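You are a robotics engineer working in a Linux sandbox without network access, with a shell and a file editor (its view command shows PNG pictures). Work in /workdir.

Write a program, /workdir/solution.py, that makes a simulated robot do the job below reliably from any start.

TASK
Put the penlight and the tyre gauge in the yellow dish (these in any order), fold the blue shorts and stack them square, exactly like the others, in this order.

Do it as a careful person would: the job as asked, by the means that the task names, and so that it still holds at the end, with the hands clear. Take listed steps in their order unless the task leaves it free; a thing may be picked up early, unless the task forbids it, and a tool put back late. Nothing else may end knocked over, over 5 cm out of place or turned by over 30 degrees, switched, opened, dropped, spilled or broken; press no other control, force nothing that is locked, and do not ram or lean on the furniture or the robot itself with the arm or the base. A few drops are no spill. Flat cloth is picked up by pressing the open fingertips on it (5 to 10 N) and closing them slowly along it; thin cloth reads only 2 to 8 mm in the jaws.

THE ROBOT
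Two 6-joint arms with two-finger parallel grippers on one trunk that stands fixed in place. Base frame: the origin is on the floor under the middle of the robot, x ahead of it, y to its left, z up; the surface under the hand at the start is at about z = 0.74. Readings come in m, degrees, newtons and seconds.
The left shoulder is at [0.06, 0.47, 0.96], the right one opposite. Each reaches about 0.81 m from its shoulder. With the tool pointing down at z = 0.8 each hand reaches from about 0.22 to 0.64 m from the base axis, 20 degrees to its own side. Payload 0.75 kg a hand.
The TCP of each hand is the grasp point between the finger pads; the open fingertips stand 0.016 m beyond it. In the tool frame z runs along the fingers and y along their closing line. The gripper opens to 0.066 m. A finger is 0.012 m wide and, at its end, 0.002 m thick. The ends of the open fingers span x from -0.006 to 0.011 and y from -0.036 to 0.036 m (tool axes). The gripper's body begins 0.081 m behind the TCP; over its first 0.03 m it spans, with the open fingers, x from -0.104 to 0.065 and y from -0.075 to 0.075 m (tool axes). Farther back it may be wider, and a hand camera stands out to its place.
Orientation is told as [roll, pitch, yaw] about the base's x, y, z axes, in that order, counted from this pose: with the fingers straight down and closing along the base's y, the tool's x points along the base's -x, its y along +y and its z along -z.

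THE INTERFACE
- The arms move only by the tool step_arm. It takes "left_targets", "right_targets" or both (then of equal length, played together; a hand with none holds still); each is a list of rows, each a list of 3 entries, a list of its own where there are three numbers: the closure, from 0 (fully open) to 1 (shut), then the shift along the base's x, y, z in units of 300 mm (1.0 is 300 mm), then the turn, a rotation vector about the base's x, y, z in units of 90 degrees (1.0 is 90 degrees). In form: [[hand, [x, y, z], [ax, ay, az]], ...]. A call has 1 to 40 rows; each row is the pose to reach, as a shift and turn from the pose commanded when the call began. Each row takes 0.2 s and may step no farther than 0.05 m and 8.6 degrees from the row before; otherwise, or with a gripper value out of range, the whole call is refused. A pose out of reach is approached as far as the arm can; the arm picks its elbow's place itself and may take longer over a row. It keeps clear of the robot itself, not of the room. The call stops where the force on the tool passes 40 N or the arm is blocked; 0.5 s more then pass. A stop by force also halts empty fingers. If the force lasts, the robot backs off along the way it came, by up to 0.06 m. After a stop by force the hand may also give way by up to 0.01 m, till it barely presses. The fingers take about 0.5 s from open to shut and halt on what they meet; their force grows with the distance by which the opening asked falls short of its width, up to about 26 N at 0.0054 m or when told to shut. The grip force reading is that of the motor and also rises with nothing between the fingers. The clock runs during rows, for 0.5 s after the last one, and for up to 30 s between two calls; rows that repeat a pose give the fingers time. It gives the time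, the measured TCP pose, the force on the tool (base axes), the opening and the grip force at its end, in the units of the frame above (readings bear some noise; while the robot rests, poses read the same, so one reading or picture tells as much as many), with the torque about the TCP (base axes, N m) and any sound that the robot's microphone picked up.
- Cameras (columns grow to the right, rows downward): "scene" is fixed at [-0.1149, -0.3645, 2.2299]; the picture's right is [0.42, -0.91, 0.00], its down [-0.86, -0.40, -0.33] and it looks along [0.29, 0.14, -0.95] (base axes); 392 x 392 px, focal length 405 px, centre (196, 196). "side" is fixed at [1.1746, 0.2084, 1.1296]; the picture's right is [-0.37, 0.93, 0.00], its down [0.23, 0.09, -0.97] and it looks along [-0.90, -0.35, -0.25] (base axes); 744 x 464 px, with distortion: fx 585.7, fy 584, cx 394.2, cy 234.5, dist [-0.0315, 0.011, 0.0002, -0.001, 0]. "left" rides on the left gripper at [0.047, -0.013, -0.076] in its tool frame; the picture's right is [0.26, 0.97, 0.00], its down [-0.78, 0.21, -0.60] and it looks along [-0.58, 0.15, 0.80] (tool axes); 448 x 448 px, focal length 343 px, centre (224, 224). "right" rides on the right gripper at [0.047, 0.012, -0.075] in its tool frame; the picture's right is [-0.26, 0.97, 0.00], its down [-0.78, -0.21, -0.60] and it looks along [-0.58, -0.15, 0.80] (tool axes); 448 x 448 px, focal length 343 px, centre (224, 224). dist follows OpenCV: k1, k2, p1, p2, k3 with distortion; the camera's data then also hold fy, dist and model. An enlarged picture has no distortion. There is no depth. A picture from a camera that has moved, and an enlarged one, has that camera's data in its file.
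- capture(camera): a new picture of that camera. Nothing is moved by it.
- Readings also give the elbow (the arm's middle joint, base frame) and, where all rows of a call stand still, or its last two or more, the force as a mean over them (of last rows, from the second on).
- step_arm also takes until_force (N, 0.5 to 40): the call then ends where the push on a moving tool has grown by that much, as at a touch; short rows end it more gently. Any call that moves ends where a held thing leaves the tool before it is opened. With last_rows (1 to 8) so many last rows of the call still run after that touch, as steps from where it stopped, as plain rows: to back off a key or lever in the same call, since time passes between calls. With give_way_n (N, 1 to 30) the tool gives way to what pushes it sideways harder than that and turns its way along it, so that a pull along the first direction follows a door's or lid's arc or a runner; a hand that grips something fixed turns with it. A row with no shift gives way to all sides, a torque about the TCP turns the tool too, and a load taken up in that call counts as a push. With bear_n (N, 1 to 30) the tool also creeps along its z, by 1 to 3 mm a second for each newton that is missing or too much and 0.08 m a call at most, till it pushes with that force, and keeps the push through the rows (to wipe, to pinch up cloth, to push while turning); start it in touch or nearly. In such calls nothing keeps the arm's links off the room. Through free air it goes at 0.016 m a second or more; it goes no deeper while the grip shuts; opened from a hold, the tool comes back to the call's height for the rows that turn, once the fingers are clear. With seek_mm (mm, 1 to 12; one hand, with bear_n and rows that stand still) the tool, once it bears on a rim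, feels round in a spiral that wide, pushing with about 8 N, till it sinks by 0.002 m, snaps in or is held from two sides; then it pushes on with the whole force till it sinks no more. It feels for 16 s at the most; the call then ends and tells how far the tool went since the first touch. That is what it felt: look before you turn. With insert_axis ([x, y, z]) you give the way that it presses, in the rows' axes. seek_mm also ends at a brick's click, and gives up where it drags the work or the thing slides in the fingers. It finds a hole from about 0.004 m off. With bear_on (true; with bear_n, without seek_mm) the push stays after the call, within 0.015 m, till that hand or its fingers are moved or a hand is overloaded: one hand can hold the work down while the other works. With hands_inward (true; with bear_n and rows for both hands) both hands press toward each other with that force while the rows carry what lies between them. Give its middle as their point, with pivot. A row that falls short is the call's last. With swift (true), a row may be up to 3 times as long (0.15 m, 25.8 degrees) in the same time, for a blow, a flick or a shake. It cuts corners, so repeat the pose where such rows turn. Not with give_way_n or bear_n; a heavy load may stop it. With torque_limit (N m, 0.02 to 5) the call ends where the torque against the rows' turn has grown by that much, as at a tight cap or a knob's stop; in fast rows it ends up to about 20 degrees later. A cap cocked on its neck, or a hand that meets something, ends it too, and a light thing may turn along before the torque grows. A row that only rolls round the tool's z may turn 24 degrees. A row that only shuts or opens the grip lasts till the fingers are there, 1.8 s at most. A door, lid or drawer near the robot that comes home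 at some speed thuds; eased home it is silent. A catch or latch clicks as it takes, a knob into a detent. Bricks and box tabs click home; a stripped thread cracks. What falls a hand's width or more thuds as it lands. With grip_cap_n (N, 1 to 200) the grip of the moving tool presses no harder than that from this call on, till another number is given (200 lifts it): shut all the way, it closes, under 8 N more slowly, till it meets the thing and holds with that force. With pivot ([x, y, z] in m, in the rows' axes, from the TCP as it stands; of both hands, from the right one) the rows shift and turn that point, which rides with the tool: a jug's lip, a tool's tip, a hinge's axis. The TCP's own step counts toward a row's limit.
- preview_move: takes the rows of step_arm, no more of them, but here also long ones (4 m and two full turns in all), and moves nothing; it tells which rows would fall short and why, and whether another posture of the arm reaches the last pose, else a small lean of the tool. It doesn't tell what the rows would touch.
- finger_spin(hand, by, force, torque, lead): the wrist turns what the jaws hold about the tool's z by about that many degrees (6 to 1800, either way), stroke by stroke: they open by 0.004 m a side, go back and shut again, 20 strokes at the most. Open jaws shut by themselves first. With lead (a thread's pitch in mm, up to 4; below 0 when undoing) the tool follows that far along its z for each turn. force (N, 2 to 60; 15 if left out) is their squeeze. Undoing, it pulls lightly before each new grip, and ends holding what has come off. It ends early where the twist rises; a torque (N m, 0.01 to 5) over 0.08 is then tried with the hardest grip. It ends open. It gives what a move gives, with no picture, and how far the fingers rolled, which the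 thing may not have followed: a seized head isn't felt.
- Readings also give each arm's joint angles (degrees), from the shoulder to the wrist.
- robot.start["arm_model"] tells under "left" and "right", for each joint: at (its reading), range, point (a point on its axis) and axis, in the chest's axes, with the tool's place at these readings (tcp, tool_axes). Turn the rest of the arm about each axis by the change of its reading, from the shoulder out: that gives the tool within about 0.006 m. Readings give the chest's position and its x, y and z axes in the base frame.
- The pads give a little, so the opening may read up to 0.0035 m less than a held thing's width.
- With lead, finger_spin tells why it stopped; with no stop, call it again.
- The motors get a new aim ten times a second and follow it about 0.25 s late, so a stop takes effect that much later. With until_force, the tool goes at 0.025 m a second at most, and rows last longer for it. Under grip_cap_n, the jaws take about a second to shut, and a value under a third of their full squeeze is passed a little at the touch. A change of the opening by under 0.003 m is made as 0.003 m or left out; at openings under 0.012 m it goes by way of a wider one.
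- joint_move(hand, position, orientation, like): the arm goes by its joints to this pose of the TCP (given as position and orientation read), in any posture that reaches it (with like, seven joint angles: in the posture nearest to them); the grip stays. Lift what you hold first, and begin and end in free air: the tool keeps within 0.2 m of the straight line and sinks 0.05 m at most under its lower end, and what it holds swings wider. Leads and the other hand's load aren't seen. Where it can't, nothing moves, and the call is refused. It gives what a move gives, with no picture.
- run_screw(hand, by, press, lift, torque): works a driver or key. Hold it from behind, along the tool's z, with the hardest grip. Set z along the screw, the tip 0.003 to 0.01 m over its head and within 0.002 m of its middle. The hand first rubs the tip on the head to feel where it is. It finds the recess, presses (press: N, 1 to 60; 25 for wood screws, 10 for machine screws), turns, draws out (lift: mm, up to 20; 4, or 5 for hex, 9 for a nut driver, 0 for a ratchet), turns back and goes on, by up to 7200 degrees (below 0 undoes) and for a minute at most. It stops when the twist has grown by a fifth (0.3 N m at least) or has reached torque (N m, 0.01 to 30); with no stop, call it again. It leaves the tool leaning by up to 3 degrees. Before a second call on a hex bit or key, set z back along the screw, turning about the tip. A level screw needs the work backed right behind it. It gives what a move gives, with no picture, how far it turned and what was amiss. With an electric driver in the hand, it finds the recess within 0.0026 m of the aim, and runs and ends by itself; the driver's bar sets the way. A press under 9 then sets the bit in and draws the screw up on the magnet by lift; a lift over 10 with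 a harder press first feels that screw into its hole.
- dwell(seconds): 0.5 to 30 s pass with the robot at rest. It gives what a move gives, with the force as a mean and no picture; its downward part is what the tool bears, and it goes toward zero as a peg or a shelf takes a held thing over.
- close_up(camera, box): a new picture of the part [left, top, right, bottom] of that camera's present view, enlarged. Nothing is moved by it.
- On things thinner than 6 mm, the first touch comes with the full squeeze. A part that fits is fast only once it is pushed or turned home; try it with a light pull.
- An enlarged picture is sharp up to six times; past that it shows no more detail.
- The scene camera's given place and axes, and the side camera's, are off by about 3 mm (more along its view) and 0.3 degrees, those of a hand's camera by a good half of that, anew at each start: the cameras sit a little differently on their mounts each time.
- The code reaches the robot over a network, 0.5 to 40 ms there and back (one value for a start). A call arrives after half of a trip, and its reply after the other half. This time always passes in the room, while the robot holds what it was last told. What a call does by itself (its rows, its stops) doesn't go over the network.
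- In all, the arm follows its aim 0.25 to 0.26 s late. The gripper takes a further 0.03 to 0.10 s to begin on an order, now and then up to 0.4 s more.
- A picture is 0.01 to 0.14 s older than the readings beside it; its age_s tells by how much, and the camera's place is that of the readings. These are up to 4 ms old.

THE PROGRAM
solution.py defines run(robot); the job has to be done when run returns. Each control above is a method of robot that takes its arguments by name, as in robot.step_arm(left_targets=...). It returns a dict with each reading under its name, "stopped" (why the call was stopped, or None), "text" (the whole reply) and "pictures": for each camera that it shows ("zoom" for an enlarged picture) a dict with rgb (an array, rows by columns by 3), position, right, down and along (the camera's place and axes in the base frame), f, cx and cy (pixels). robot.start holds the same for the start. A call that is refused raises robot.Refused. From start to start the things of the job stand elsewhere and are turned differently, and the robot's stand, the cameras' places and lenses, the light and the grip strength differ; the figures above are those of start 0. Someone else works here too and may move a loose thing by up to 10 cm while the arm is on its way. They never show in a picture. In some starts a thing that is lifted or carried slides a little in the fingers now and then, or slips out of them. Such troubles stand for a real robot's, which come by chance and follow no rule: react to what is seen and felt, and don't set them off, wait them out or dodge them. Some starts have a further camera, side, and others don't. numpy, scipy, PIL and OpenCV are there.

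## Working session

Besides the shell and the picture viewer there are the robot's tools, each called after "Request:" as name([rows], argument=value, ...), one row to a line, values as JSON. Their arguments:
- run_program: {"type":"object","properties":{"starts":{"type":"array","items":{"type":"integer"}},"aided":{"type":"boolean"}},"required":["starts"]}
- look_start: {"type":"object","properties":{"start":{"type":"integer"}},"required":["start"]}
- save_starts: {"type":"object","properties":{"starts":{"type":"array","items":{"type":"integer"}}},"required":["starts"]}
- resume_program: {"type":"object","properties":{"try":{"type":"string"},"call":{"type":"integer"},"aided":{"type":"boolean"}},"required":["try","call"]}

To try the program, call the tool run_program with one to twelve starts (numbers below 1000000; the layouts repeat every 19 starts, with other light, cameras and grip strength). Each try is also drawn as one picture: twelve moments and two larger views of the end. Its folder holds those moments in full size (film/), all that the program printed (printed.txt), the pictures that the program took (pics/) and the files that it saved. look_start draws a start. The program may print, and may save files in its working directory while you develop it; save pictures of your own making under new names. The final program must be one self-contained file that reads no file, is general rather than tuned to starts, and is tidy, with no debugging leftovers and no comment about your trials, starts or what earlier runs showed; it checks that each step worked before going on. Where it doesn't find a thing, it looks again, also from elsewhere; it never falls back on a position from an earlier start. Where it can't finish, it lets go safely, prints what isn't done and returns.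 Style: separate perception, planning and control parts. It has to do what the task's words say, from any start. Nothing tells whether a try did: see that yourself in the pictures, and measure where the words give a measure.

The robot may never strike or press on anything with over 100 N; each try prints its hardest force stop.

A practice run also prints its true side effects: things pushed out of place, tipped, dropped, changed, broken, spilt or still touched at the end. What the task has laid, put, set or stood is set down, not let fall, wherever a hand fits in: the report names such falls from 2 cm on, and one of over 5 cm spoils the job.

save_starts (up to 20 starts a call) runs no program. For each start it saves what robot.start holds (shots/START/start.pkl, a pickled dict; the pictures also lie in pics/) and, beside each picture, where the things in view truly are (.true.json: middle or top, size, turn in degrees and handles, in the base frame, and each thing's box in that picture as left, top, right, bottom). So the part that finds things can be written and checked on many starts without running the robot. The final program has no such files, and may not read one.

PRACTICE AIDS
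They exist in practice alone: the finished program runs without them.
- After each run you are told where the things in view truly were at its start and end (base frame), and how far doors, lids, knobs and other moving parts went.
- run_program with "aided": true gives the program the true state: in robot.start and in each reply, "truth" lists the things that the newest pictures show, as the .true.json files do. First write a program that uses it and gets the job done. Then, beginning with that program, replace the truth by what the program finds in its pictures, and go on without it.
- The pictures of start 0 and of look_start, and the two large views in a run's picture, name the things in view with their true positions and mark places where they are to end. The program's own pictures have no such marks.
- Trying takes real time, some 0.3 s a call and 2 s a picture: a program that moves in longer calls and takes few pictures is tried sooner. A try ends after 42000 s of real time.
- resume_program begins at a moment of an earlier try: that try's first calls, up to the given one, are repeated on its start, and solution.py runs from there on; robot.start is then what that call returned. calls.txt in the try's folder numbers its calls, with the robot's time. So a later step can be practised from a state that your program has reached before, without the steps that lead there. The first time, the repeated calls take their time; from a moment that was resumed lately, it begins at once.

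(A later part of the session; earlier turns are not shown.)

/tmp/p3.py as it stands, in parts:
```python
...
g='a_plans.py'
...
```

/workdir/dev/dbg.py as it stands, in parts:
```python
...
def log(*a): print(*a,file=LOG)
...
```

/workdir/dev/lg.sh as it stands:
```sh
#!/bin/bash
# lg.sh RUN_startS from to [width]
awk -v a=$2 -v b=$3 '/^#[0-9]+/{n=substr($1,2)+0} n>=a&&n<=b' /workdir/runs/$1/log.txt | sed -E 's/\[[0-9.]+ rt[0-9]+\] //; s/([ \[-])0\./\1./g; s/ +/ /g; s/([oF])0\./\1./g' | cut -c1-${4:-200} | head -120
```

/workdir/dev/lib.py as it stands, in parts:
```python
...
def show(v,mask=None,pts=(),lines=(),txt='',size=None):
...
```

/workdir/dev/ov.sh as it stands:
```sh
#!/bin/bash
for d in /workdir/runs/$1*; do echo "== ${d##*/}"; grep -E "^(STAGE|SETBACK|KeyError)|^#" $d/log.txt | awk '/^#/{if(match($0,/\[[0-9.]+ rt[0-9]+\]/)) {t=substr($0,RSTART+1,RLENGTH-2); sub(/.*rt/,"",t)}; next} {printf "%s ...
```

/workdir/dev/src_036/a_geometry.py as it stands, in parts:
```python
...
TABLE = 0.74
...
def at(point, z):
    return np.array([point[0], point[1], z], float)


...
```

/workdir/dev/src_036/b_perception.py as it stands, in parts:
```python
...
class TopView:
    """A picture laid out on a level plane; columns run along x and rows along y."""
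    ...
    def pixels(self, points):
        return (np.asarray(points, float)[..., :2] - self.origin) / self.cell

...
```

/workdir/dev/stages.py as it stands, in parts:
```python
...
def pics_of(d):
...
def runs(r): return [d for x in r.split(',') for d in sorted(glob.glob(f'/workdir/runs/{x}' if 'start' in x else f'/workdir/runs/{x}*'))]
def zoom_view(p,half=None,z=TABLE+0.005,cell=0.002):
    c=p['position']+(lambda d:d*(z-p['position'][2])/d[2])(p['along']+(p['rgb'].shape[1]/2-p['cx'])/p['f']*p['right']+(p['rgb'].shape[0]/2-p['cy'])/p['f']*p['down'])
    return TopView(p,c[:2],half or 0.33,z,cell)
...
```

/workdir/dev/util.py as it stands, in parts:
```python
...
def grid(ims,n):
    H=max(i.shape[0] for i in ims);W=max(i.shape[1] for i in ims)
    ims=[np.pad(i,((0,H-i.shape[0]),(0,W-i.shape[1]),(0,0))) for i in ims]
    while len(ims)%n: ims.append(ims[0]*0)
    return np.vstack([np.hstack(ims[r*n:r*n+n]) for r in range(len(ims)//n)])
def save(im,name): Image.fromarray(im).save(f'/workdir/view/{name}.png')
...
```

View /workdir/view/a.png

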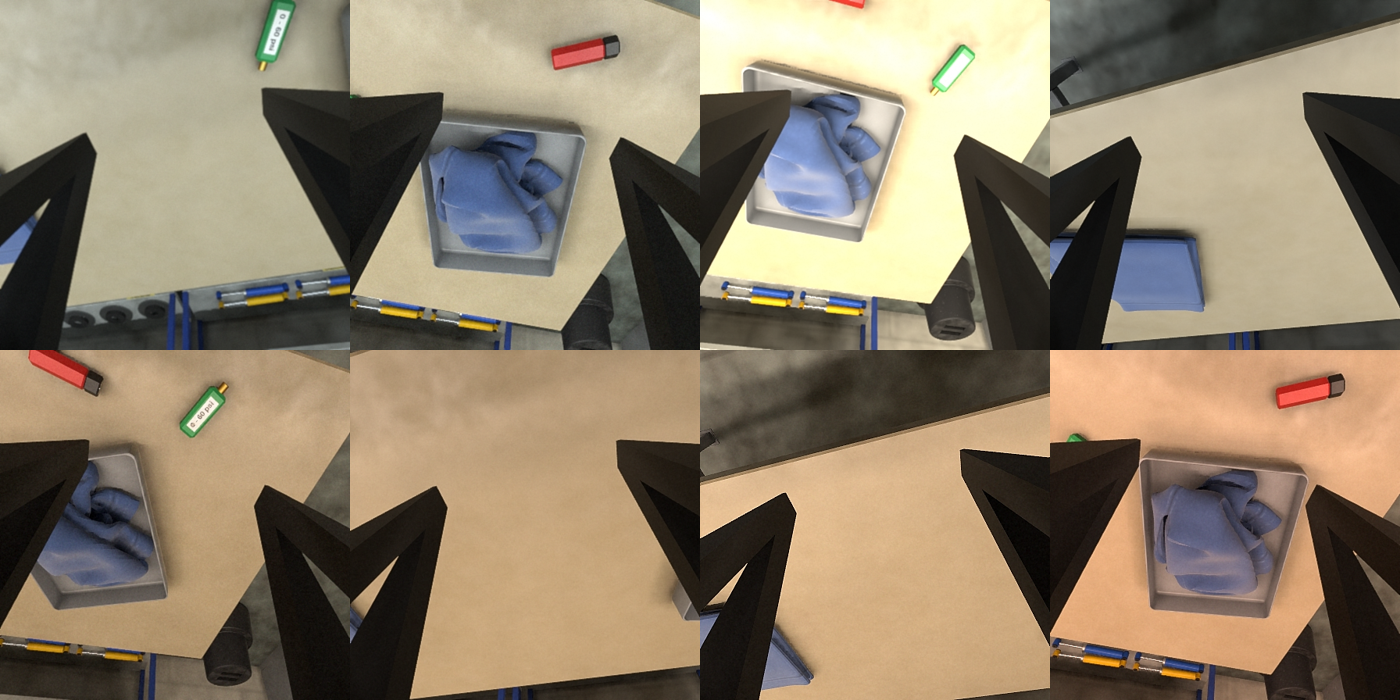

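```bash
cd /workdir && dev/ov.sh 036 | cut -c1-1500
```

```text
== 036_start209

== 036_start210
room(110) corner(199) tail(313) trail(772) trail(1106) drawin(1199) ends(1342) endedTrue(1611) hung(1611) lay(1611) flat(1728) line(2166) halved(2352) packed(3036) fetched(3611) stacked(4300) square(4310) push(4310) pushed(4630) end(4640) 
== 036_start211
room(104) corner(214) tail(455) trail(943) trail(1268) drawin(1359) ends(1517) endedTrue(1732) hung(1732) lay(1732) flat(1843) !!right_hand_does_not_reach(2092) corner(2092) retake(2092) retaken(2150) tail(2150) trail(2354) tail(2662) trail(2938) drawin(3025) ends(3178) endedTrue(3422) hung(3422) lay(3422) flat(3583) !!right_hand_does_not_reach(4112) corner(4112) retake(4112) retaken(4183) tail(4183) trail(4415) tail(4527) trail(4658) tail(4771) trail(4918) tail(5002) trail(5145) tail(5312) trail(5480) trail(5639) drawin(5687) ends(5763) endedTrue(5910) hung(5910) lay(5910) flat(5987) !!right_hand_does_not_reach(6438) corner(6438) retake(6438) retaken(6504) tail(6504) trail(6724) tail(6817) trail(6942) tail(7038) trail(7177) tail(7255) trail(7394) tail(7469) trail(7577) tail(7655) trail(7784) drawin(7822) ends(7889) endedTrue(7982) hung(7982) lay(7982) flat(8050) line(8207) 'devcap'(8207) 
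== 036_start212
room(123) corner(318) tail(583) trail(889) trail(1176) drawin(1279) ends(1428) endedTrue(1646) hung(1646) lay(1646) flat(1757) line(2566) halved(2775) packed(3499) !!shorts_are_not_folded_neatly(3619) corner(3619) retake(3619) retaken(3726) tail(3726) trail(4025) trail(4191) drawin(4241) ends(4324) endedTrue(4459) hung(4459) lay(4459) flat(4531) line(4882) halved(4982) !!shorts_are_not_halved_neatly(4985) corner(4985) retake(4985) retaken(5023) tail(5023) trail(5251) tail(5463) trail(5686) trail(5835) drawin(5885) ends(5960) endedFalse(6102) tail(6148) trail(6308) trail(6453) trail(6607) trail(6748) trail(6946) !!waistband_is_not_found_(7125) corner(7125) tail(7172) trail(7280) drawin(7315) ends(7368) endedTrue(7457) hung(7457) lay(7457) flat(7507) line(8048) halved(8145) 'devcap'(8210) 
== 036_start213
room(112) corner(311) tail(578) trail(939) trail(1316) drawin(1406) ends(1562) endedTrue(1815) hung(1815) lay(1815) flat(1909) line(2624) halved(2856) packed(3558) !!shorts_are_not_folded_neatly(3666) corner(3666) retake(3666) retaken(3869) tail(3869) trail(4212) trail(4398) drawin(4456) ends(4545) endedFalse(4545) tail(4545) tail(4971) trail(5080) drawin(5135) ends(5221) endedFalse(5221) tail(5221) tail(5618) trail(5775) drawin(5821) ends(5896) endedFalse(5896) tail(5896) !!waistband_is_not_found_(6174) corner(6174) tail(6217) trail(6316) drawin(6370) ends(6462) endedFalse(6462) tail(6462) tail(6892) trail(6993) drawin(7034) ends(7104) endedTrue(7203) hung(7203) lay(7203) flat(7260) !!right_hand_does_not_reach(7633) corner(7633) retake(7633) retaken(7659) tail(7659) tail(8043) trail(8186) drawin(8225) 'devcap'(8225) 
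== 036_start214
room(103) corner(214) tail(466) trail(885) trail(1196) drawin(1290) ends(1444) endedTrue(1745) hung(1745) lay(1745) flat(1928) line(2577) halved(2772) !!shorts_are_not_halved_neatly(2775) corner(2775) retake(2775) retaken(2880) tail(2880) trail(3268) trail(3553) trail(3864) trail(4031) trail(4300) trail(4563) trail(4825) trail(5007) trail(5234) trail(5491) trail(5801) !!waistband_is_not_found_(6031) corner(6031) tail(6031) trail(6226) trail(6385) trail(6655) trail(6799) trail(6976) trail(7153) trail(7366) trail(7559) tail(7849) trail(8059) 'devcap'(8201) 
== 036_start216
room(120) corner(307) tail(690) trail(1081) trail(1403) drawin(1497) ends(1650) endedTrue(1823) hung(1823) lay(1823) flat(1916) line(2677) halved(2877) !!shorts_are_not_halved_neatly(2880) corner(2880) retake(2880) retaken(2945) tail(2945) trail(3260) trail(3557) trail(3865) trail(4061) trail(4263) trail(4455) trail(4694) trail(4964) trail(5200) trail(5470) tail(5632) !!waistband_is_not_found_(5757) corner(5757) tail(5804) trail(5945) drawin(5986) ends(6059) endedFalse(6059) tail(6059) tail(6333) trail(6427) drawin(6469) ends(6539) endedTrue(6652) hung(6652) lay(6652) flat(6724) line(7274) halved(7377) packed(7638) fetched(7900) 'devcap'(8204) 
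== 036_start217
room(147) corner(264) tail(376) trail(797) trail(1156) drawin(1250) !!shorts_are_not_where_they(1436) corner(1436) !!shorts_are_not_to_be(1436) corner(1436) !!shorts_are_not_to_be(1436) corner(1436) !!shorts_are_not_to_be(1436) corner(1436) !!shorts_are_not_to_be(1436) corner(1436) !!shorts_are_not_to_be(1436) corner(1436) !!shorts_are_not_to_be(1436) corner(1436) !!shorts_are_not_to_be(1436) corner(1436) !!shorts_are_not_to_be(1436) corner(1436) !!shorts_are_not_to_be(1436) down(1436) !!shorts_are_not_to_be(1436) push(1436) pushed(1591) !!shorts_are_not_to_be(1591) end(1591) 
== 036_start218
room(207) corner(324) tail(436) trail(883) trail(1231) drawin(1331) ends(1483) endedTrue(1744) hung(1744) lay(1744) flat(1848) line(2440) halved(2674) packed(3291) fetched(3984) stacked(4362) back(4366) packed(4601) !!shorts_are_not_folded_neatly(4665) corner(4725) retake(4725) retaken(4763) tail(4763) trail(4967) trail(5125) tail(5368) trail(5539) trail(5691) drawin(5733) ends(5803) endedTrue(5936) hung(5936) lay(5936) flat(6008) line(6570) halved(6678) !!shorts_are_not_halved_neatly(6683) corner(6683) retake(6683) retaken(6829) tail(6829) trail(7013) trail(7142) drawin(7183) ends(7261) endedTrue(7365) hung(7365) lay(7365) flat(7414) line(7651) halved(7743) packed(8022) !!shorts_are_not_folded_neatly(8064) corner(8064) retake(8064) retaken(8114) tail(8114) 'devcap'(8208) 
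== 036_start221
room(105) corner(295) tail(421) trail(723) trail(997) drawin(1091) ends(1239) endedTrue(1495) hung(1495) lay(1495) flat(1623) line(2068) halved(2229) packed(2844) fetched(3484) stacked(4064) square(4067) push(4067) pushed(4201) end(4213) 
== 036_start222
room(113) corner(189) tail(340) trail(767) trail(1098) trail(1437) trail(1753) drawin(1817) ends(1913) endedTrue(2062) hung(2062) lay(2062) flat(2277) line(2795) halved(3019) packed(3660) !!pile_does_not_slide_to(4783) corner(4838) retake(4838) retaken(4972) tail(4972) trail(5197) tail(5320) trail(5439) drawin(5516) ends(5592) endedTrue(5708) hung(5708) lay(5708) flat(5871) line(6200) halved(6306) !!shorts_are_not_halved_neatly(6309) corner(6309) retake(6309) retaken(6446) tail(6446) trail(6615) trail(6754) trail(6890) trail(7010) drawin(7048) ends(7117) endedTrue(7201) hung(7201) lay(7201) flat(7258) !!right_hand_does_not_reach(7479) corner(7479) retake(7479) !!left_hand_does_not_reach(7498) corner(7498) tail(7498) trail(7709) tail(7795) trail(7899) tail(7984) trail(8082) 'devcap'(8208) 
== 036_start227
room(207) corner(414) tail(639) trail(984) trail(1246) drawin(1338) ends(1483) endedTrue(1688) hung(1688) lay(1688) flat(1812) line(2249) halved(2453) packed(3212) fetched(3968) stacked(4428) square(4435) push(4435) pushed(4638) end(4650) 
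```

```bash
cd /workdir && cat dev/t_loop.py dev/stages.py dev/ids.py dev/dbg.py dev/wrap.py | cut -c1-220
```

```text
src=open('/workdir/dev/stages.py').read().split("if __name__")[0]; exec(src)
ims=[]; S=int(sys.argv[2]); lo=int(sys.argv[4]) if len(sys.argv)>4 else 0; hi=int(sys.argv[5]) if len(sys.argv)>5 else 9999
for d in runs(sys.argv[1]):
    for q in pics_of(d):
        if q['cam']=='zoom' and q['stage'] in ('trail','drawin') and lo<=q['n']<=hi:
            m=re.search(r'cloth (\[\[.*\]\]) neck (\[[^\]]*\])',q['line'])
            v=TopView(pic(q['file']),(0.5,0.02),0.36,TABLE+0.01,0.002)
            im=show(v,size=S,txt=f"{d.split('start')[1]} {q['stage']} #{q['n']} "+('N' if 'None' in q['next'] else 'Y'))
            if m:
                C=np.array(eval(m[1])); n=len(v.rgb); k=S/n
                for c,name in zip(C,'ABCD'):
                    p=tuple(int(round(k*(n-0.5-u))) for u in v.pixels(c)[::-1]); cv2.putText(im,name,(min(max(p[0]-4,0),S-10),min(max(p[1]+4,24),S-2)),0,0.45,(255,255,0),1)
            ims.append(im)
save(grid(ims,int(sys.argv[3])),'a')
# stages.py RUN size stage... : top views of the scene zooms that belong to given stages, one row per start
exec(open('/workdir/dev/lib.py').read())
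def pics_of(d):
    "(call number, camera, file) for each picture that the program took"
    L=open(d+'/log.txt').read().split('\n'); fs=[f for f in sorted(glob.glob(d+'/pics/*.png')) if not os.path.basename(f).startswith('000')]
    out=[]; stage='start'; last=''
    for i,l in enumerate(L):
        if l.startswith('STAGE'): stage=l.split()[1]
        m=re.match(r'#(\d+) (capture|close_up) (\w+)',l)
        if m: out.append(dict(n=int(m[1]),cam='zoom' if m[2]=='close_up' else m[3],stage=stage,file=fs[len(out)],after=last,next=L[i+1],line=l))
        m=re.match(r'#\d+ \[[^\]]*\] (\S+)',l)
        if m: last=m[1]
    return out
def runs(r): return [d for x in r.split(',') for d in sorted(glob.glob(f'/workdir/runs/{x}' if 'start' in x else f'/workdir/runs/{x}*'))]
def zoom_view(p,half=None,z=TABLE+0.005,cell=0.002):
    c=p['position']+(lambda d:d*(z-p['position'][2])/d[2])(p['along']+(p['rgb'].shape[1]/2-p['cx'])/p['f']*p['right']+(p['rgb'].shape[0]/2-p['cy'])/p['f']*p['down'])
    return TopView(p,c[:2],half or 0.33,z,cell)
if __name__=='__main__':
    S=int(sys.argv[2]); ncol=int(sys.argv[3]); ims=[]
    for d in runs(sys.argv[1]):
        P=pics_of(d); row=[]
        for spec in sys.argv[4:]:
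            st,cam,k=spec.split(':'); sel=[q for q in P if q['stage']==st and q['cam']==cam]
            try: q=sel[int(k)]
            except IndexError: row.append(np.zeros((S,S,3),np.uint8)); continue
            p=pic(q['file']); t=f"{d.split('start')[1]} {st} #{q['n']}"
            if cam=='zoom': row.append(show(zoom_view(p),txt=t,size=S))
            else:
                i=cv2.resize(p['rgb'],(S,S),interpolation=cv2.INTER_AREA); i=np.clip(i*(245/max(np.percentile(i,98),120)),0,255).astype(np.uint8); cv2.putText(i,t,(2,12),0,0.42,(255,0,0),1); row.append(i)
        if any(r.any() for r in row): ims+=row
    save(grid(ims,ncol),'a')
IDS={405.3: 0, 307.9: 1, 344.2: 2, 273.0: 3, 291.2: 4, 346.9: 5, 303.9: 6, 283.8: 7, 267.1: 8, 300.0: 9, 302.7: 10, 312.3: 11, 274.3: 12, 330.0: 13, 273.8: 14, 272.1: 15, 279.9: 16, 412.6: 17, 278.9: 18}

import time,pickle
np.set_printoptions(precision=3,suppress=True,linewidth=200)
LOG=open('log.txt','w',buffering=1); T0=time.time()
def log(*a): print(*a,file=LOG)
class Spy:
    "robot wrapper that keeps the truth"
    def __init__(s,r): s._r=r; s.start=r.start; s.Refused=r.Refused; s.truth={}; s.keep(r.start); s.n=0; s.last=None
    def keep(s,r):
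        for t in sorted(r.get('truth') or [],key=lambda t:t.get('centre',[0,0,0])[2]): s.truth[t['name']]=t
    def __getattr__(s,n):
        def f(**k):
            r=getattr(s._r,n)(**k); s.n+=1
            if n in('capture','close_up'):
                s.keep(r); t=next((t for t in r.get('truth') or [] if t['name']=='blue shorts'),None)
                log(f'#{s.n} {n} {k.get("camera")}',*(('cloth',np.array(t['own_corners']).round(3).tolist(),'neck',t['neck'],'open',t['lies_open'],'top',t['top_z']) if t and k.get('camera') in('scene',) and t['own_corner
            return r
        return f
    def cloth(s):
        t=s.truth['blue shorts']; return (*np.array(t['own_corners']),np.array(t['neck']))
_play=Arms._play
def play(s,rows,options):
    import sys
    ok=_play(s,rows,options); f=sys._getframe(1); names=[]
    while f and len(names)<2:
        if f.f_code.co_name not in('<genexpr>','move','shift','carry','set_closure','play','pl','w','travel','settle'): names.append(f.f_code.co_name)
        f=f.f_back
    o=f"#{s.robot.n} [{s.readings['clock']:.1f} rt{time.time()-T0:.0f}] {'<'.join(names)}"
    for h in rows[0]: o+=f" | {h[0]} {s.position(h)} e{np.round((s.position(h)-rows[-1][h].position)*1000).astype(int)} F{np.round(s.force(h)).astype(int)} o{s.opening(h)} g{s.grip_force(h):.0f} y{yaw_of(s.axes(h)):.0f} 
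    log(o)
    if not ok:
        for h in rows[0]: log('    joints',h,s.readings.get(h+'_joint angles') or s.readings.get(h+'_joint_angles'))
    for l in s.readings['text'].split('\n'):
        if not l.startswith(('clock','left_','right_','chest','left joints','right joints','stops so far')): log('    >>',l.replace('out of reach, approached as far as the arm can','OOR')[:130])
    return ok
Arms._play=play
def cover(p,P,r=0.04):
    v=TopView(p,P,r,P[2]); return v.coloured('blue')[np.linalg.norm(v.points-P[:2],axis=-1)<r].mean()

def _show(v):
    if isinstance(v,Box): return f'Box({_show(v.frame)} {v.length:.3f}x{v.width:.3f})'
    if isinstance(v,Frame): return f'F({np.asarray(v.origin)} {v.angle:.1f})'
    if isinstance(v,tuple): return '('+', '.join(map(_show,v))+')'
    if isinstance(v,float): return f'{v:.3f}'
    if isinstance(v,np.ndarray) and v.size>12: return 'arr'
    if isinstance(v,np.ndarray): return str(v.round(3).tolist())
    return str(v)
def spy_on(*names):
    for n in names:
        def w(*a,_f=globals()[n],_n=n,**k):
            v=_f(*a,**k); log('   =',_n,*[x for x in a if isinstance(x,str)],_show(v)); return v
        globals()[n]=w
spy_on('find_thing','refind_dish','find_tray')

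def run(robot):
    import traceback
    try: main(Spy(robot))
    except Exception as e:
        log(traceback.format_exc()); print('ERR',repr(e)[:100])
```

```bash
cd /workdir && python3 dev/t_loop.py 036_start213,036_start214,036_start216 220 8
```

```text
(no output)
```

View /workdir/view/a.png

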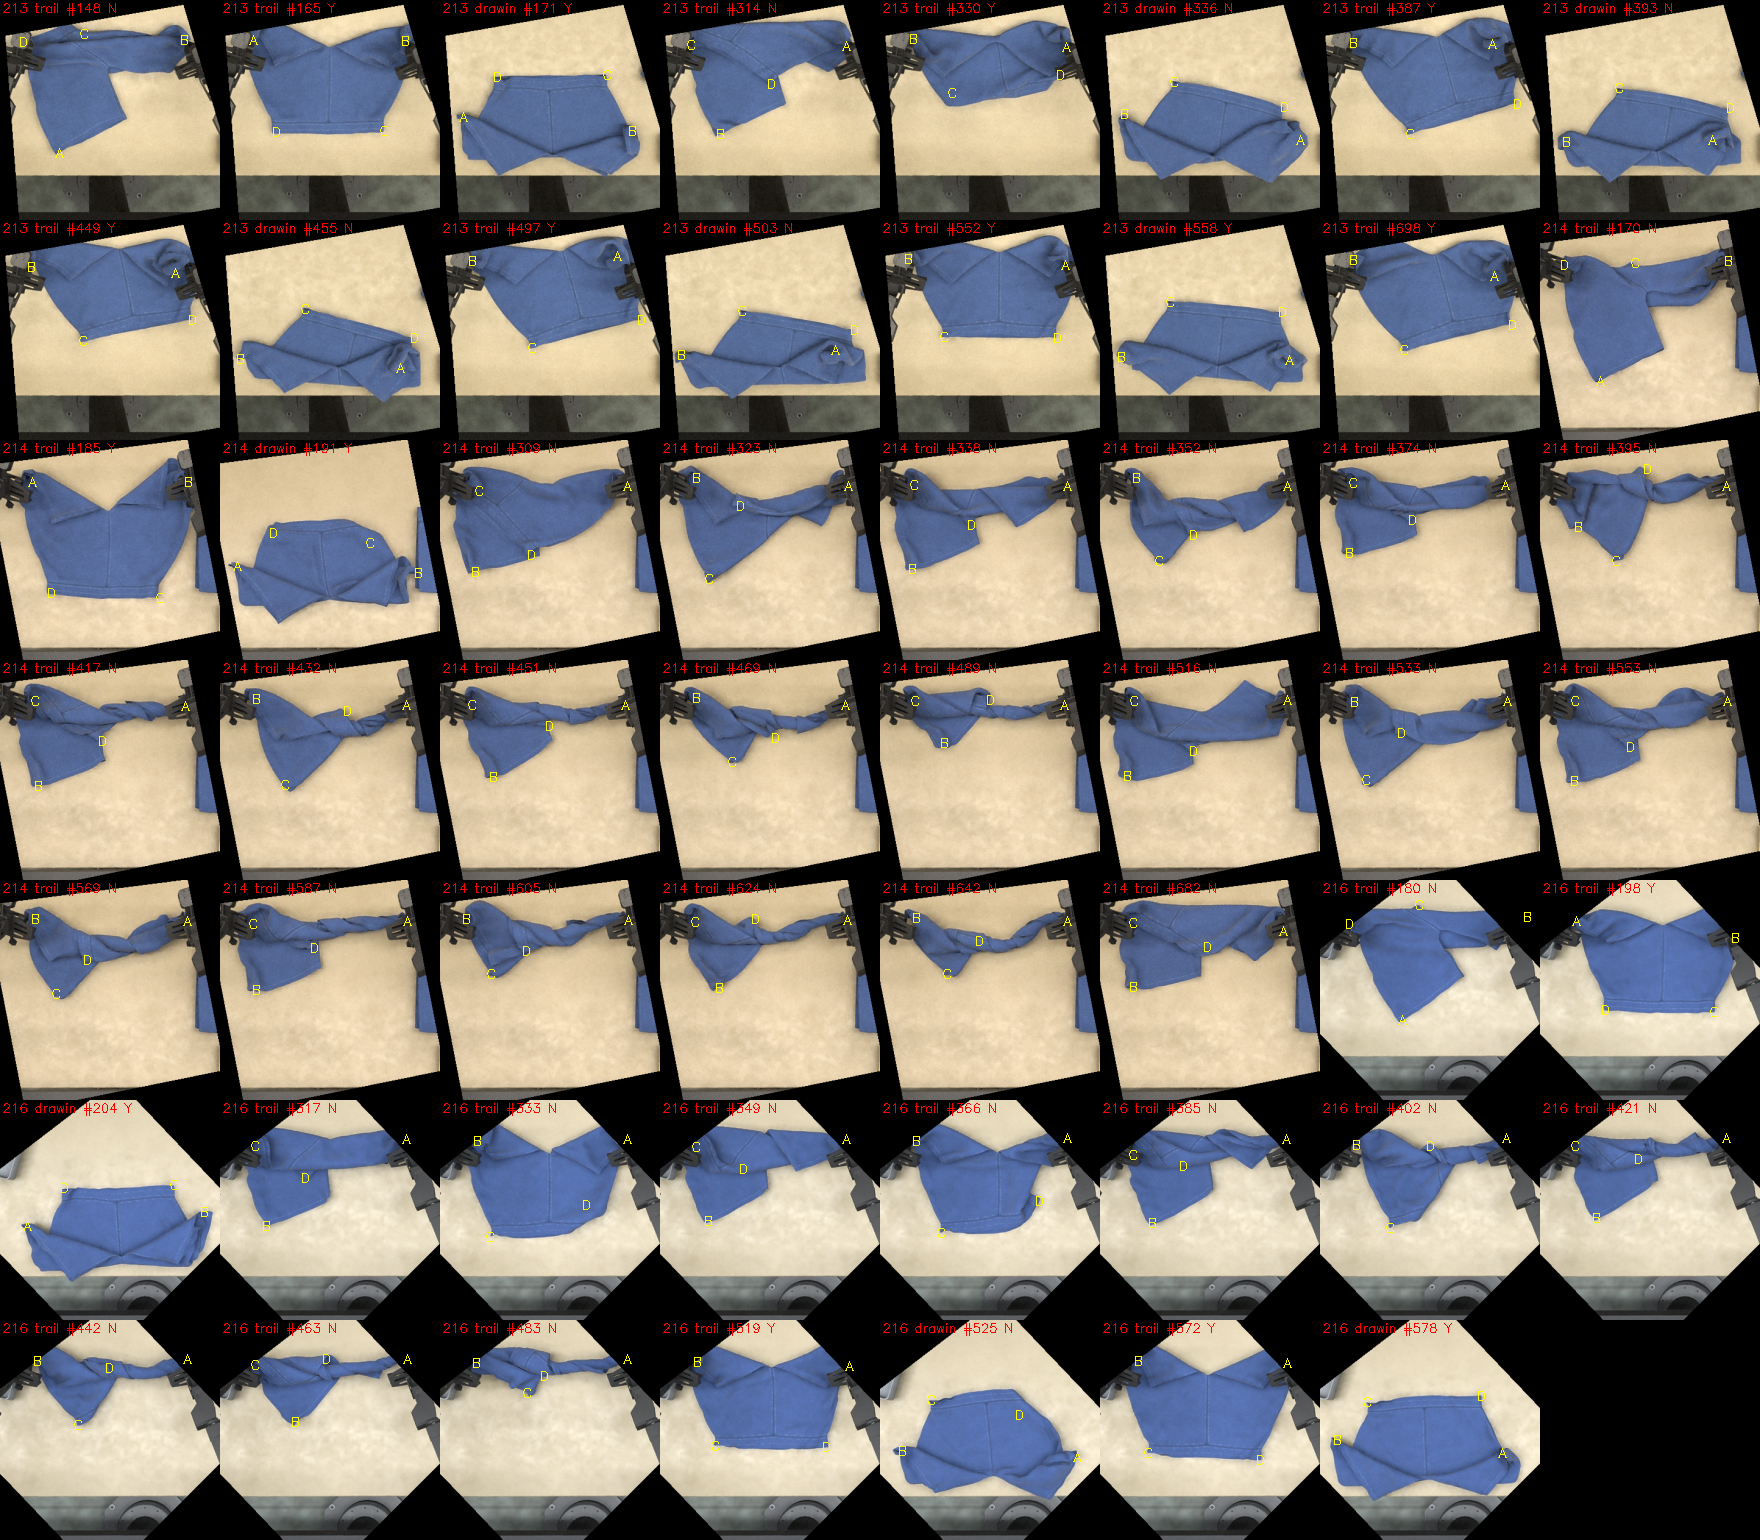

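```bash
cd /workdir && python3 dev/t_loop.py 036_start218,036_start212,036_start222 220 8 230 9999 && cp view/a.png view/b.png && python3 dev/stages.py 036_start213 330 5 packed:zoom:0 retake:zoom:0 retake:zoom:-1 tail:zoom:1 lay:zoom:-1 flat:zoom:-1 flat:right:-1 flat:right:-2 ends:left:-1 ends:right:-1
```

```text
(no output)
```

View /workdir/view/b.png

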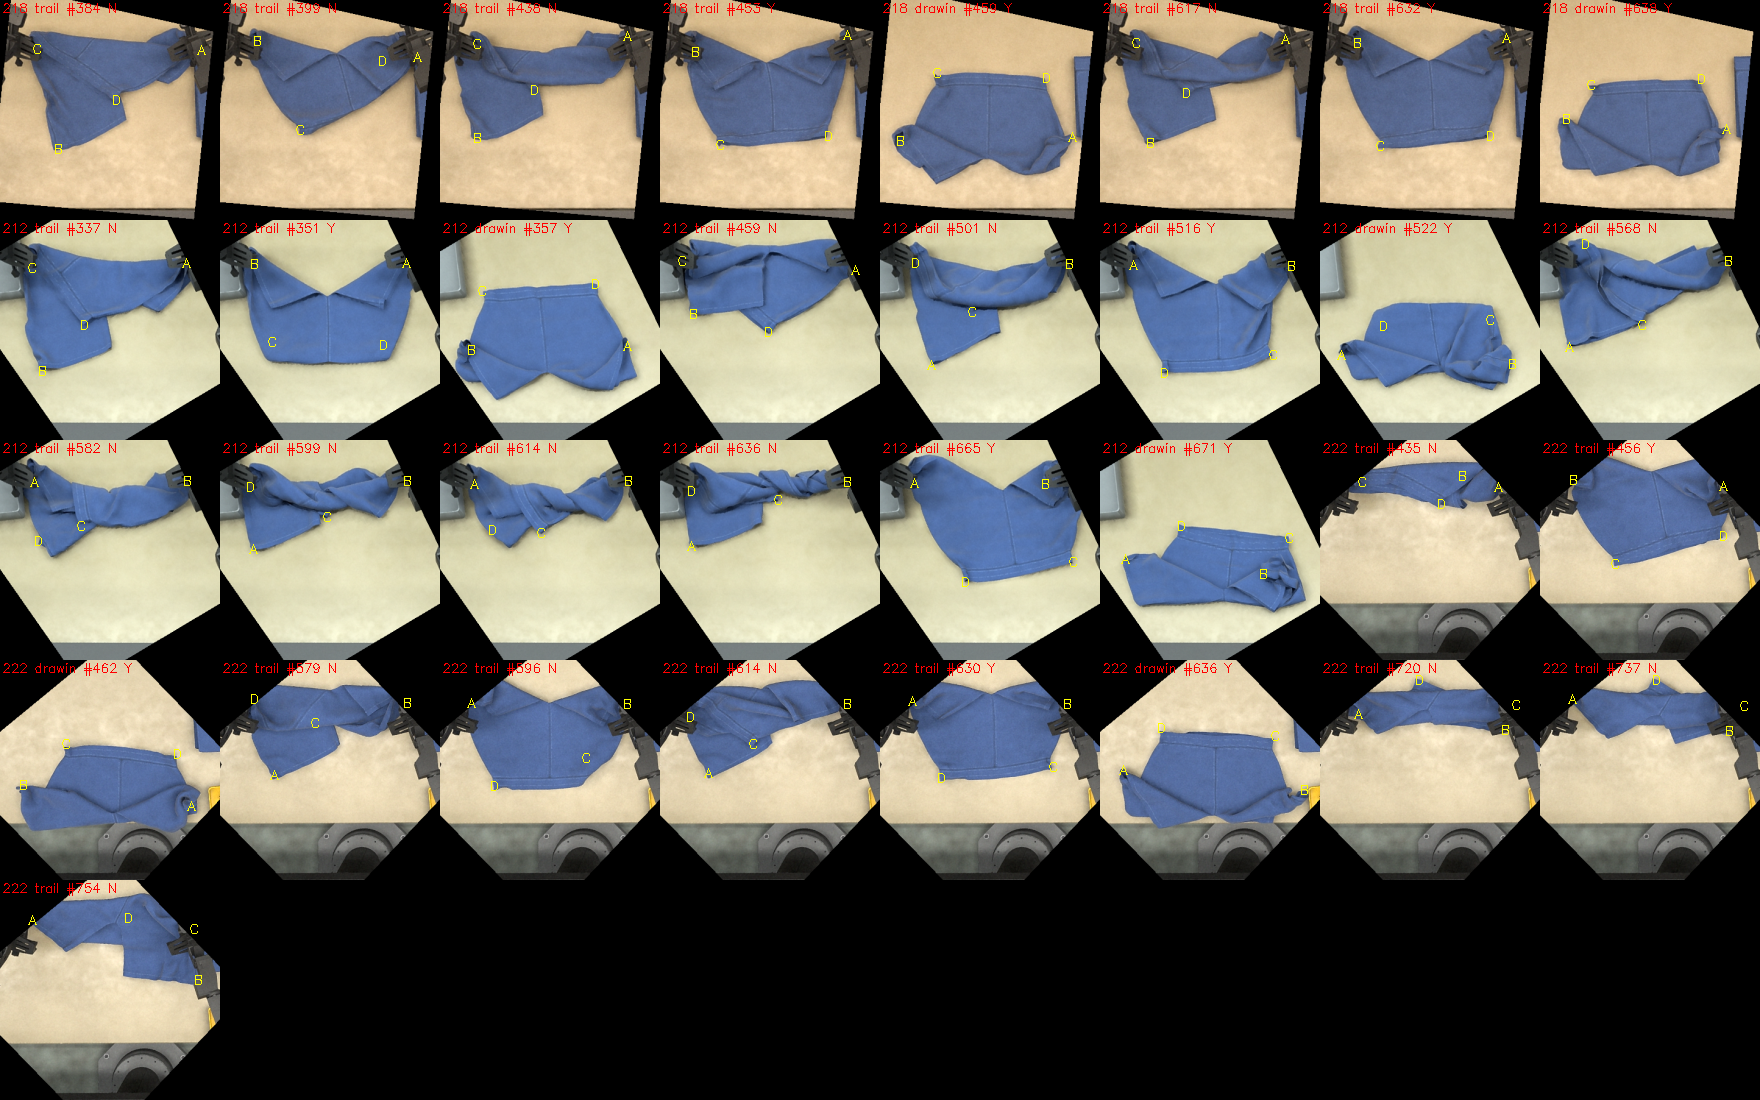

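View /workdir/view/a.png

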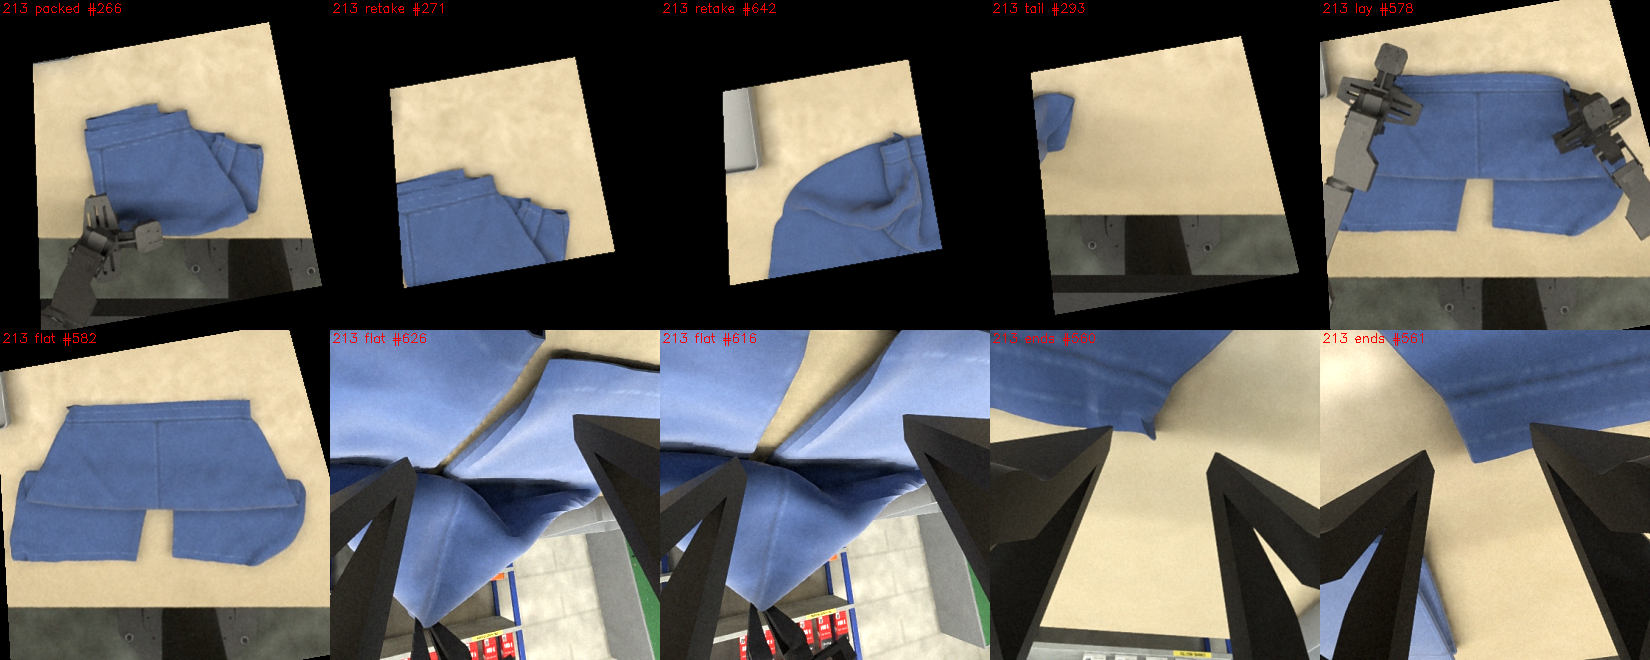

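```bash
cd /workdir && cat > dev/t_seq.py <<'EOF'
# t_seq.py size ncol RUN:from:to ... : all pictures between two calls
src=open('/workdir/dev/stages.py').read().split("if __name__")[0]; exec(src)
ims=[]; S=int(sys.argv[1])
for spec in sys.argv[3:]:
    r,lo,hi=spec.split(':')
    for d in runs(r):
        for q in pics_of(d):
            if not int(lo)<=q['n']<=int(hi): continue
            p=pic(q['file']); t=f"{d.split('start')[1]} {q['stage']} #{q['n']}"
            if q['cam'] in('zoom',):
                c=zoom_view(p); half=0.5*p['rgb'].shape[0]/p['f']*np.linalg.norm(p['position']-at(c.centre,TABLE))*1.15
                v=TopView(p,c.centre,half,TABLE+0.005,half/200); im=show(v,txt=t,size=S)
                m=re.search(r'cloth (\[\[.*\]\]) neck (\[[^\]]*\])',q['line'])
                if m:
                    C=np.array(eval(m[1])); n=len(v.rgb); k=S/n
                    for c,name in zip(C,'ABCD'):
                        if c[2]>TABLE+0.08: continue
                        pp=tuple(int(round(k*(n-0.5-u))) for u in v.pixels(c)[::-1]); cv2.putText(im,name,(min(max(pp[0]-4,0),S-10),min(max(pp[1]+4,24),S-2)),0,0.45,(255,255,0),1)
                ims.append(im)
            else:
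                i=cv2.resize(p['rgb'],(S,S),interpolation=cv2.INTER_AREA); i=np.clip(i*(245/max(np.percentile(i,98),120)),0,255).astype(np.uint8); cv2.putText(i,t,(2,12),0,0.42,(255,0,0),1); ims.append(i)
save(grid(ims,int(sys.argv[2])),'a')
EOF
python3 dev/t_seq.py 260 7 036_start213:280:314 036_start222:405:456 036_start212:636:665; dev/lg.sh 036_start213 280 314 170
```

```text
#280 withdraw<release | l [.52 .179 .835] e[ -6 5 -25] F[ 0 0 -1] o.0454 g0 y95 t4
#281 park<leave_lying | l [.113 .732 1. ] e[3 2 0] F[2 3 0] o.0454 g0 y45 t1
#282 close_up scene cloth [[.49, .094, .759], [.465, .033, .76], [.542, .162, .752], [.558, .227, .746]] neck [.536, .335, .755] open .31 top .783
 = outermost_tip ([.537, .172], [-.932, .362], .6606607)
#283 hover<take_corner_from_table | l [.527 .179 .812] e[0 3 2] F[1 0 2] o.0307 g0 y95 t1
#284 capture left
 = tip_near ([.541, .161], [-.927, .376], .7178871)
#285 press<pinch | l [.528 .171 .755] e[0 3 3] F[0 1 6] o.031 g1 y95 t1
#286 _bear<press | l [.529 .17 .755] e[1 2 9] F[-2 1 11] o.031 g1 y95 t1
#287 shut<pinch | l [.53 .169 .756] e[ 1 0 10] F[-4 2 12] o.0035 g30 y95 t1
#288 pinch<take_corner_from_table | l [.521 .174 .758] e[ -8 5 -24] F[ 0 -1 -1] o.0032 g29 y95 t3
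STAGE retaken 
STAGE tail
#289 raise_clear<take_lowest_corner | l [.526 .171 1.083] e[ 5 -3 -17] F[-4 2 -4] o.0032 g30 y95 t17
#290 raise_clear<take_lowest_corner | l [.513 .245 1.373] e[ 13 -5 -17] F[-1 0 -6] o.0032 g30 y-26 t68
#291 draw_out_tail<take_lowest_corner | l [ .393 -.024 1.46 ] e[ 8 -7 -10] F[-4 5 -6] o.0032 g29 y-56 t109
#292 draw_out_tail<take_lowest_corner | l [.393 .295 1.284] e[ 8 -5 -6] F[ 2 -1 0] o.0032 g30 y-28 t69
#293 close_up scene cloth [[.464, .227, .741], [.398, .318, .813], [.393, .301, 1.26], [.33, .38, .976]] neck [.372, .323, 1.136] open .1 top 1.285
 = farthest_tip ([.507, .192], [-.467, .884], 1.000)
#294 draw_out_tail<take_lowest_corner | l [ .391 -.075 1.378] e[ 6 -5 -12] F[-4 6 -7] o.0032 g30 y-59 t99
#295 draw_out_tail<take_lowest_corner | l [.392 .296 1.205] e[ 7 -4 -5] F[ 3 -2 -1] o.0032 g30 y-28 t69
#296 close_up scene cloth [[.473, .085, .741], [.398, .245, .742], [.393, .301, 1.182], [.329, .335, .884]] neck [.375, .308, 1.052] open .15 top 1.206
 = farthest_tip ([.503, .05], [-.322, .947], 1.000)
#297 hover<pinch_tip | r [.486 .057 .808] e[-2 -5 2] F[-2 -4 1] o.0454 g0 y24 t43
#298 capture right
 = tip_near ([.509, .03], [.189, .982], .5438175)
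#299 press<pinch | r [.489 .055 .76 ] e[-2 -1 17] F[-4 -5 10] o.0451 g0 y24 t45
#300 shut<pinch | r [.49 .058 .76 ] e[-2 2 17] F[-3 -3 9] o.0083 g8 y24 t45
#301 shut<pinch | r [.49 .057 .76 ] e[-1 1 17] F[-1 2 8] o.0125 g1 y25 t45
#302 shut<pinch | r [.49 .058 .76 ] e[-1 2 17] F[-1 -1 9] o.0074 g12 y25 t45
#303 shut<pinch | r [.491 .057 .76 ] e[-1 1 17] F[-3 -3 9] o.0118 g1 y25 t45
#304 shut<pinch | r [.491 .057 .76 ] e[-1 1 17] F[1 2 9] o.007 g16 y25 t45
#305 pinch<pinch_or_leave | r [.485 .048 .762] e[ -6 -10 -23] F[ 4 6 -2] o.007 g16 y25 t42
#306 spreads_wide<take_waistband | l [.432 .257 1.159] e[ 2 -1 -1] F[-4 2 -5] o.0032 g30 y-20 t0 | r [ .432 -.258 1.167] e[2 0 7] F[-6 -1 -6] o.0067 g16 y20 t1
#307 stretch<stretch | l [.436 .264 1.147] e[ 6 -6 -13] F[ 6 -4 3] o.0032 g30 y-20 t1 | r [ .435 -.267 1.159] e[ 5 3 -1] F[6 5 3] o.0067 g16 y20 t2
#308 stretch<stretch | l [.437 .275 1.146] e[ 7 -7 -14] F[ 6 -5 2] o.0032 g30 y-20 t2 | r [ .437 -.277 1.155] e[ 7 5 -6] F[7 6 3] o.0067 g16 y20 t2
#309 stretch<stretch | l [.436 .286 1.147] e[ 6 -8 -12] F[ 6 -6 3] o.0032 g30 y-21 t2 | r [ .436 -.287 1.155] e[ 6 7 -6] F[7 6 4] o.007 g17 y20 t2
#310 stretch<stretch | l [.435 .295 1.147] e[ 5 -11 -12] F[ 6 -8 2] o.0032 g30 y-21 t2 | r [ .436 -.295 1.155] e[ 6 11 -5] F[6 9 4] o.007 g16 y21 t3
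#311 stretch<stretch | l [.434 .295 1.147] e[ 4 -7 -13] F[ 0 -5 -4] o.0032 g30 y-21 t2 | r [ .436 -.295 1.155] e[ 6 7 -5] F[ 1 6 -3] o.007 g17 y21 t3
 = span .6 .59
STAGE trail
#312 lay<draw_out | l [.295 .264 1.278] e[10 -6 -8] F[ 1 0 -4] o.0032 g30 y-20 t14 | r [ .296 -.225 1.281] e[11 6 -4] F[ 1 1 -3] o.0067 g15 y20 t20
#313 lay<draw_out | l [.723 .271 .792] e[-6 1 -8] F[-6 2 2] o.0032 g30 y-20 t34 | r [ .72 -.233 .8 ] e[-8 -3 0] F[-7 -2 2] o.0067 g15 y21 t39
#314 close_up scene cloth [[.71, -.229, .774], [.42, .187, .761], [.713, .281, .777], [.584, .021, .759]] neck [.68, .172, .748] open .52 top .813
 = trailing_waist_ends None
```

View /workdir/view/a.png

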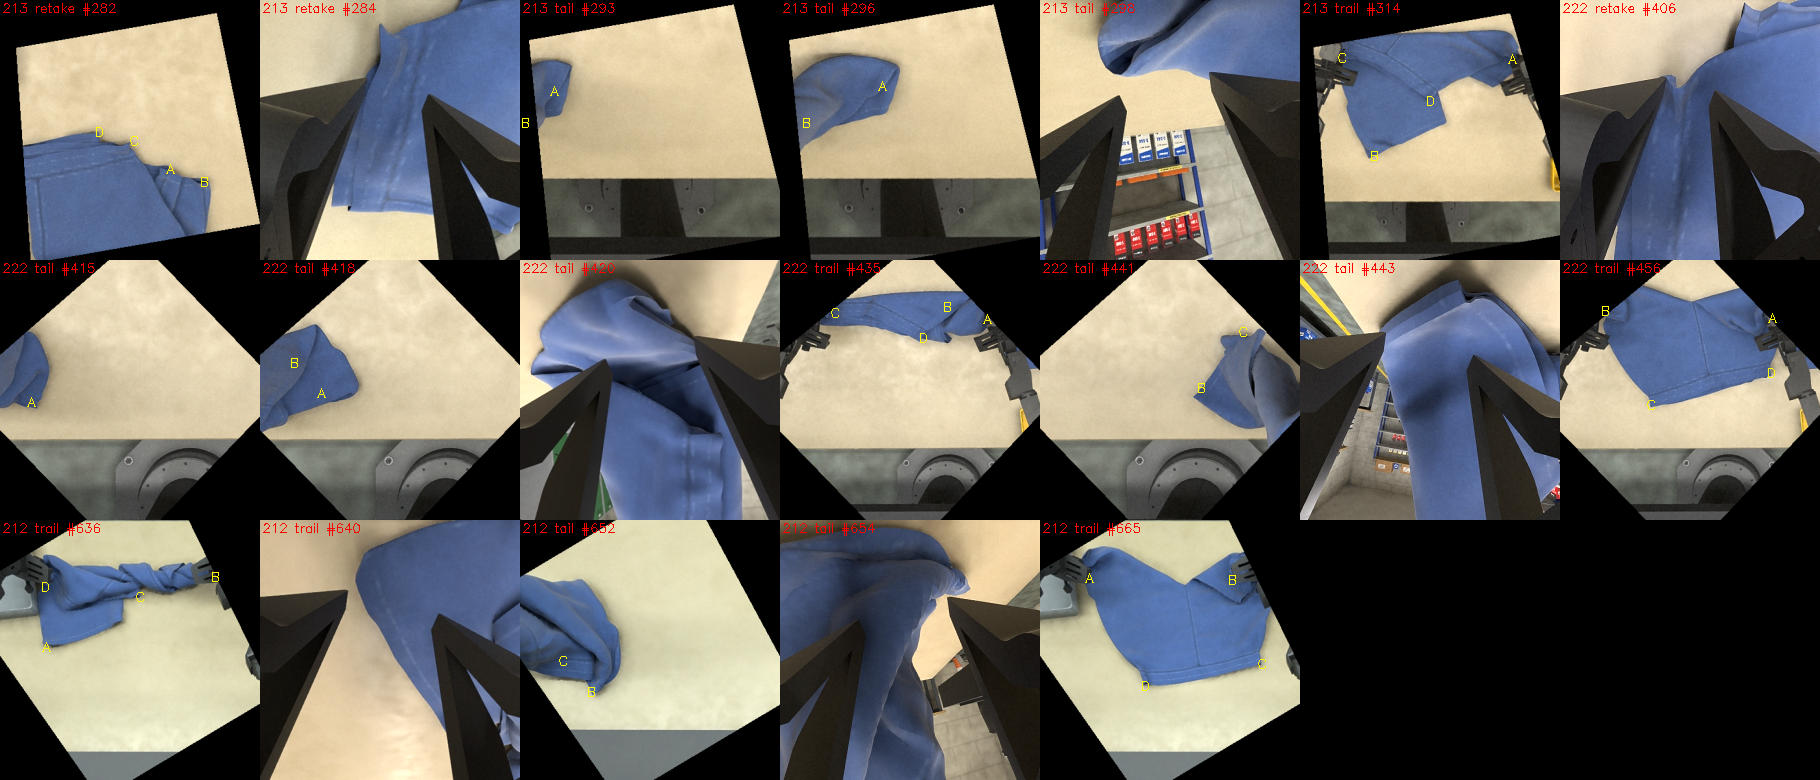

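```bash
cd /workdir && cat > dev/t_tp.py <<'EOF'
exec(open('/workdir/dev/lib.py').read())
num=r'-?\d*\.?\d+(?:e-?\d+)?'
rows=[]
for d in sorted(glob.glob('/workdir/runs/03[56]*')):
    L=open(d+'/log.txt').read().split('\n'); C=None; stage=''; tip=None; near=None
    for i,l in enumerate(L):
        if l.startswith('STAGE'): stage=l.split()[1]
        m=re.search(r'cloth (\[\[.*\]\]) neck',l)
        if m: C=np.array(eval(m[1]))
        if '= tip_near' in l: near=l.split('tip_near')[1]
        if 'pinch<pinch_or_leave' in l and stage in('tail','trail'):
            m=re.search(r'\| (\w) \[([^\]]*)\].* o([\d.]+) g(\d+)',l)
            j=i
            while 'press<pinch' not in L[j]: j-=1
            p=np.array(list(map(float,re.findall(num,re.search(r'\| \w \[([^\]]*)\]',L[j])[1]))))
            t=float(re.search(r' t(\d+)',L[j])[1])
            dd=np.linalg.norm(C[:,:2]-p[:2],axis=1)+np.clip(C[:,2]-0.8,0,None)
            sh=re.findall(num,near)
            rows.append((stage,float(m[3]),d[-3:],l.split()[0],m[1],'ABCD'[dd.argmin()],round(dd.min(),3),sh[-1][:5] if sh else None,t))
for r in sorted(rows): print(*r)
EOF
python3 dev/t_tp.py | column -c 220
```

```text
bash: column: command not found
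```

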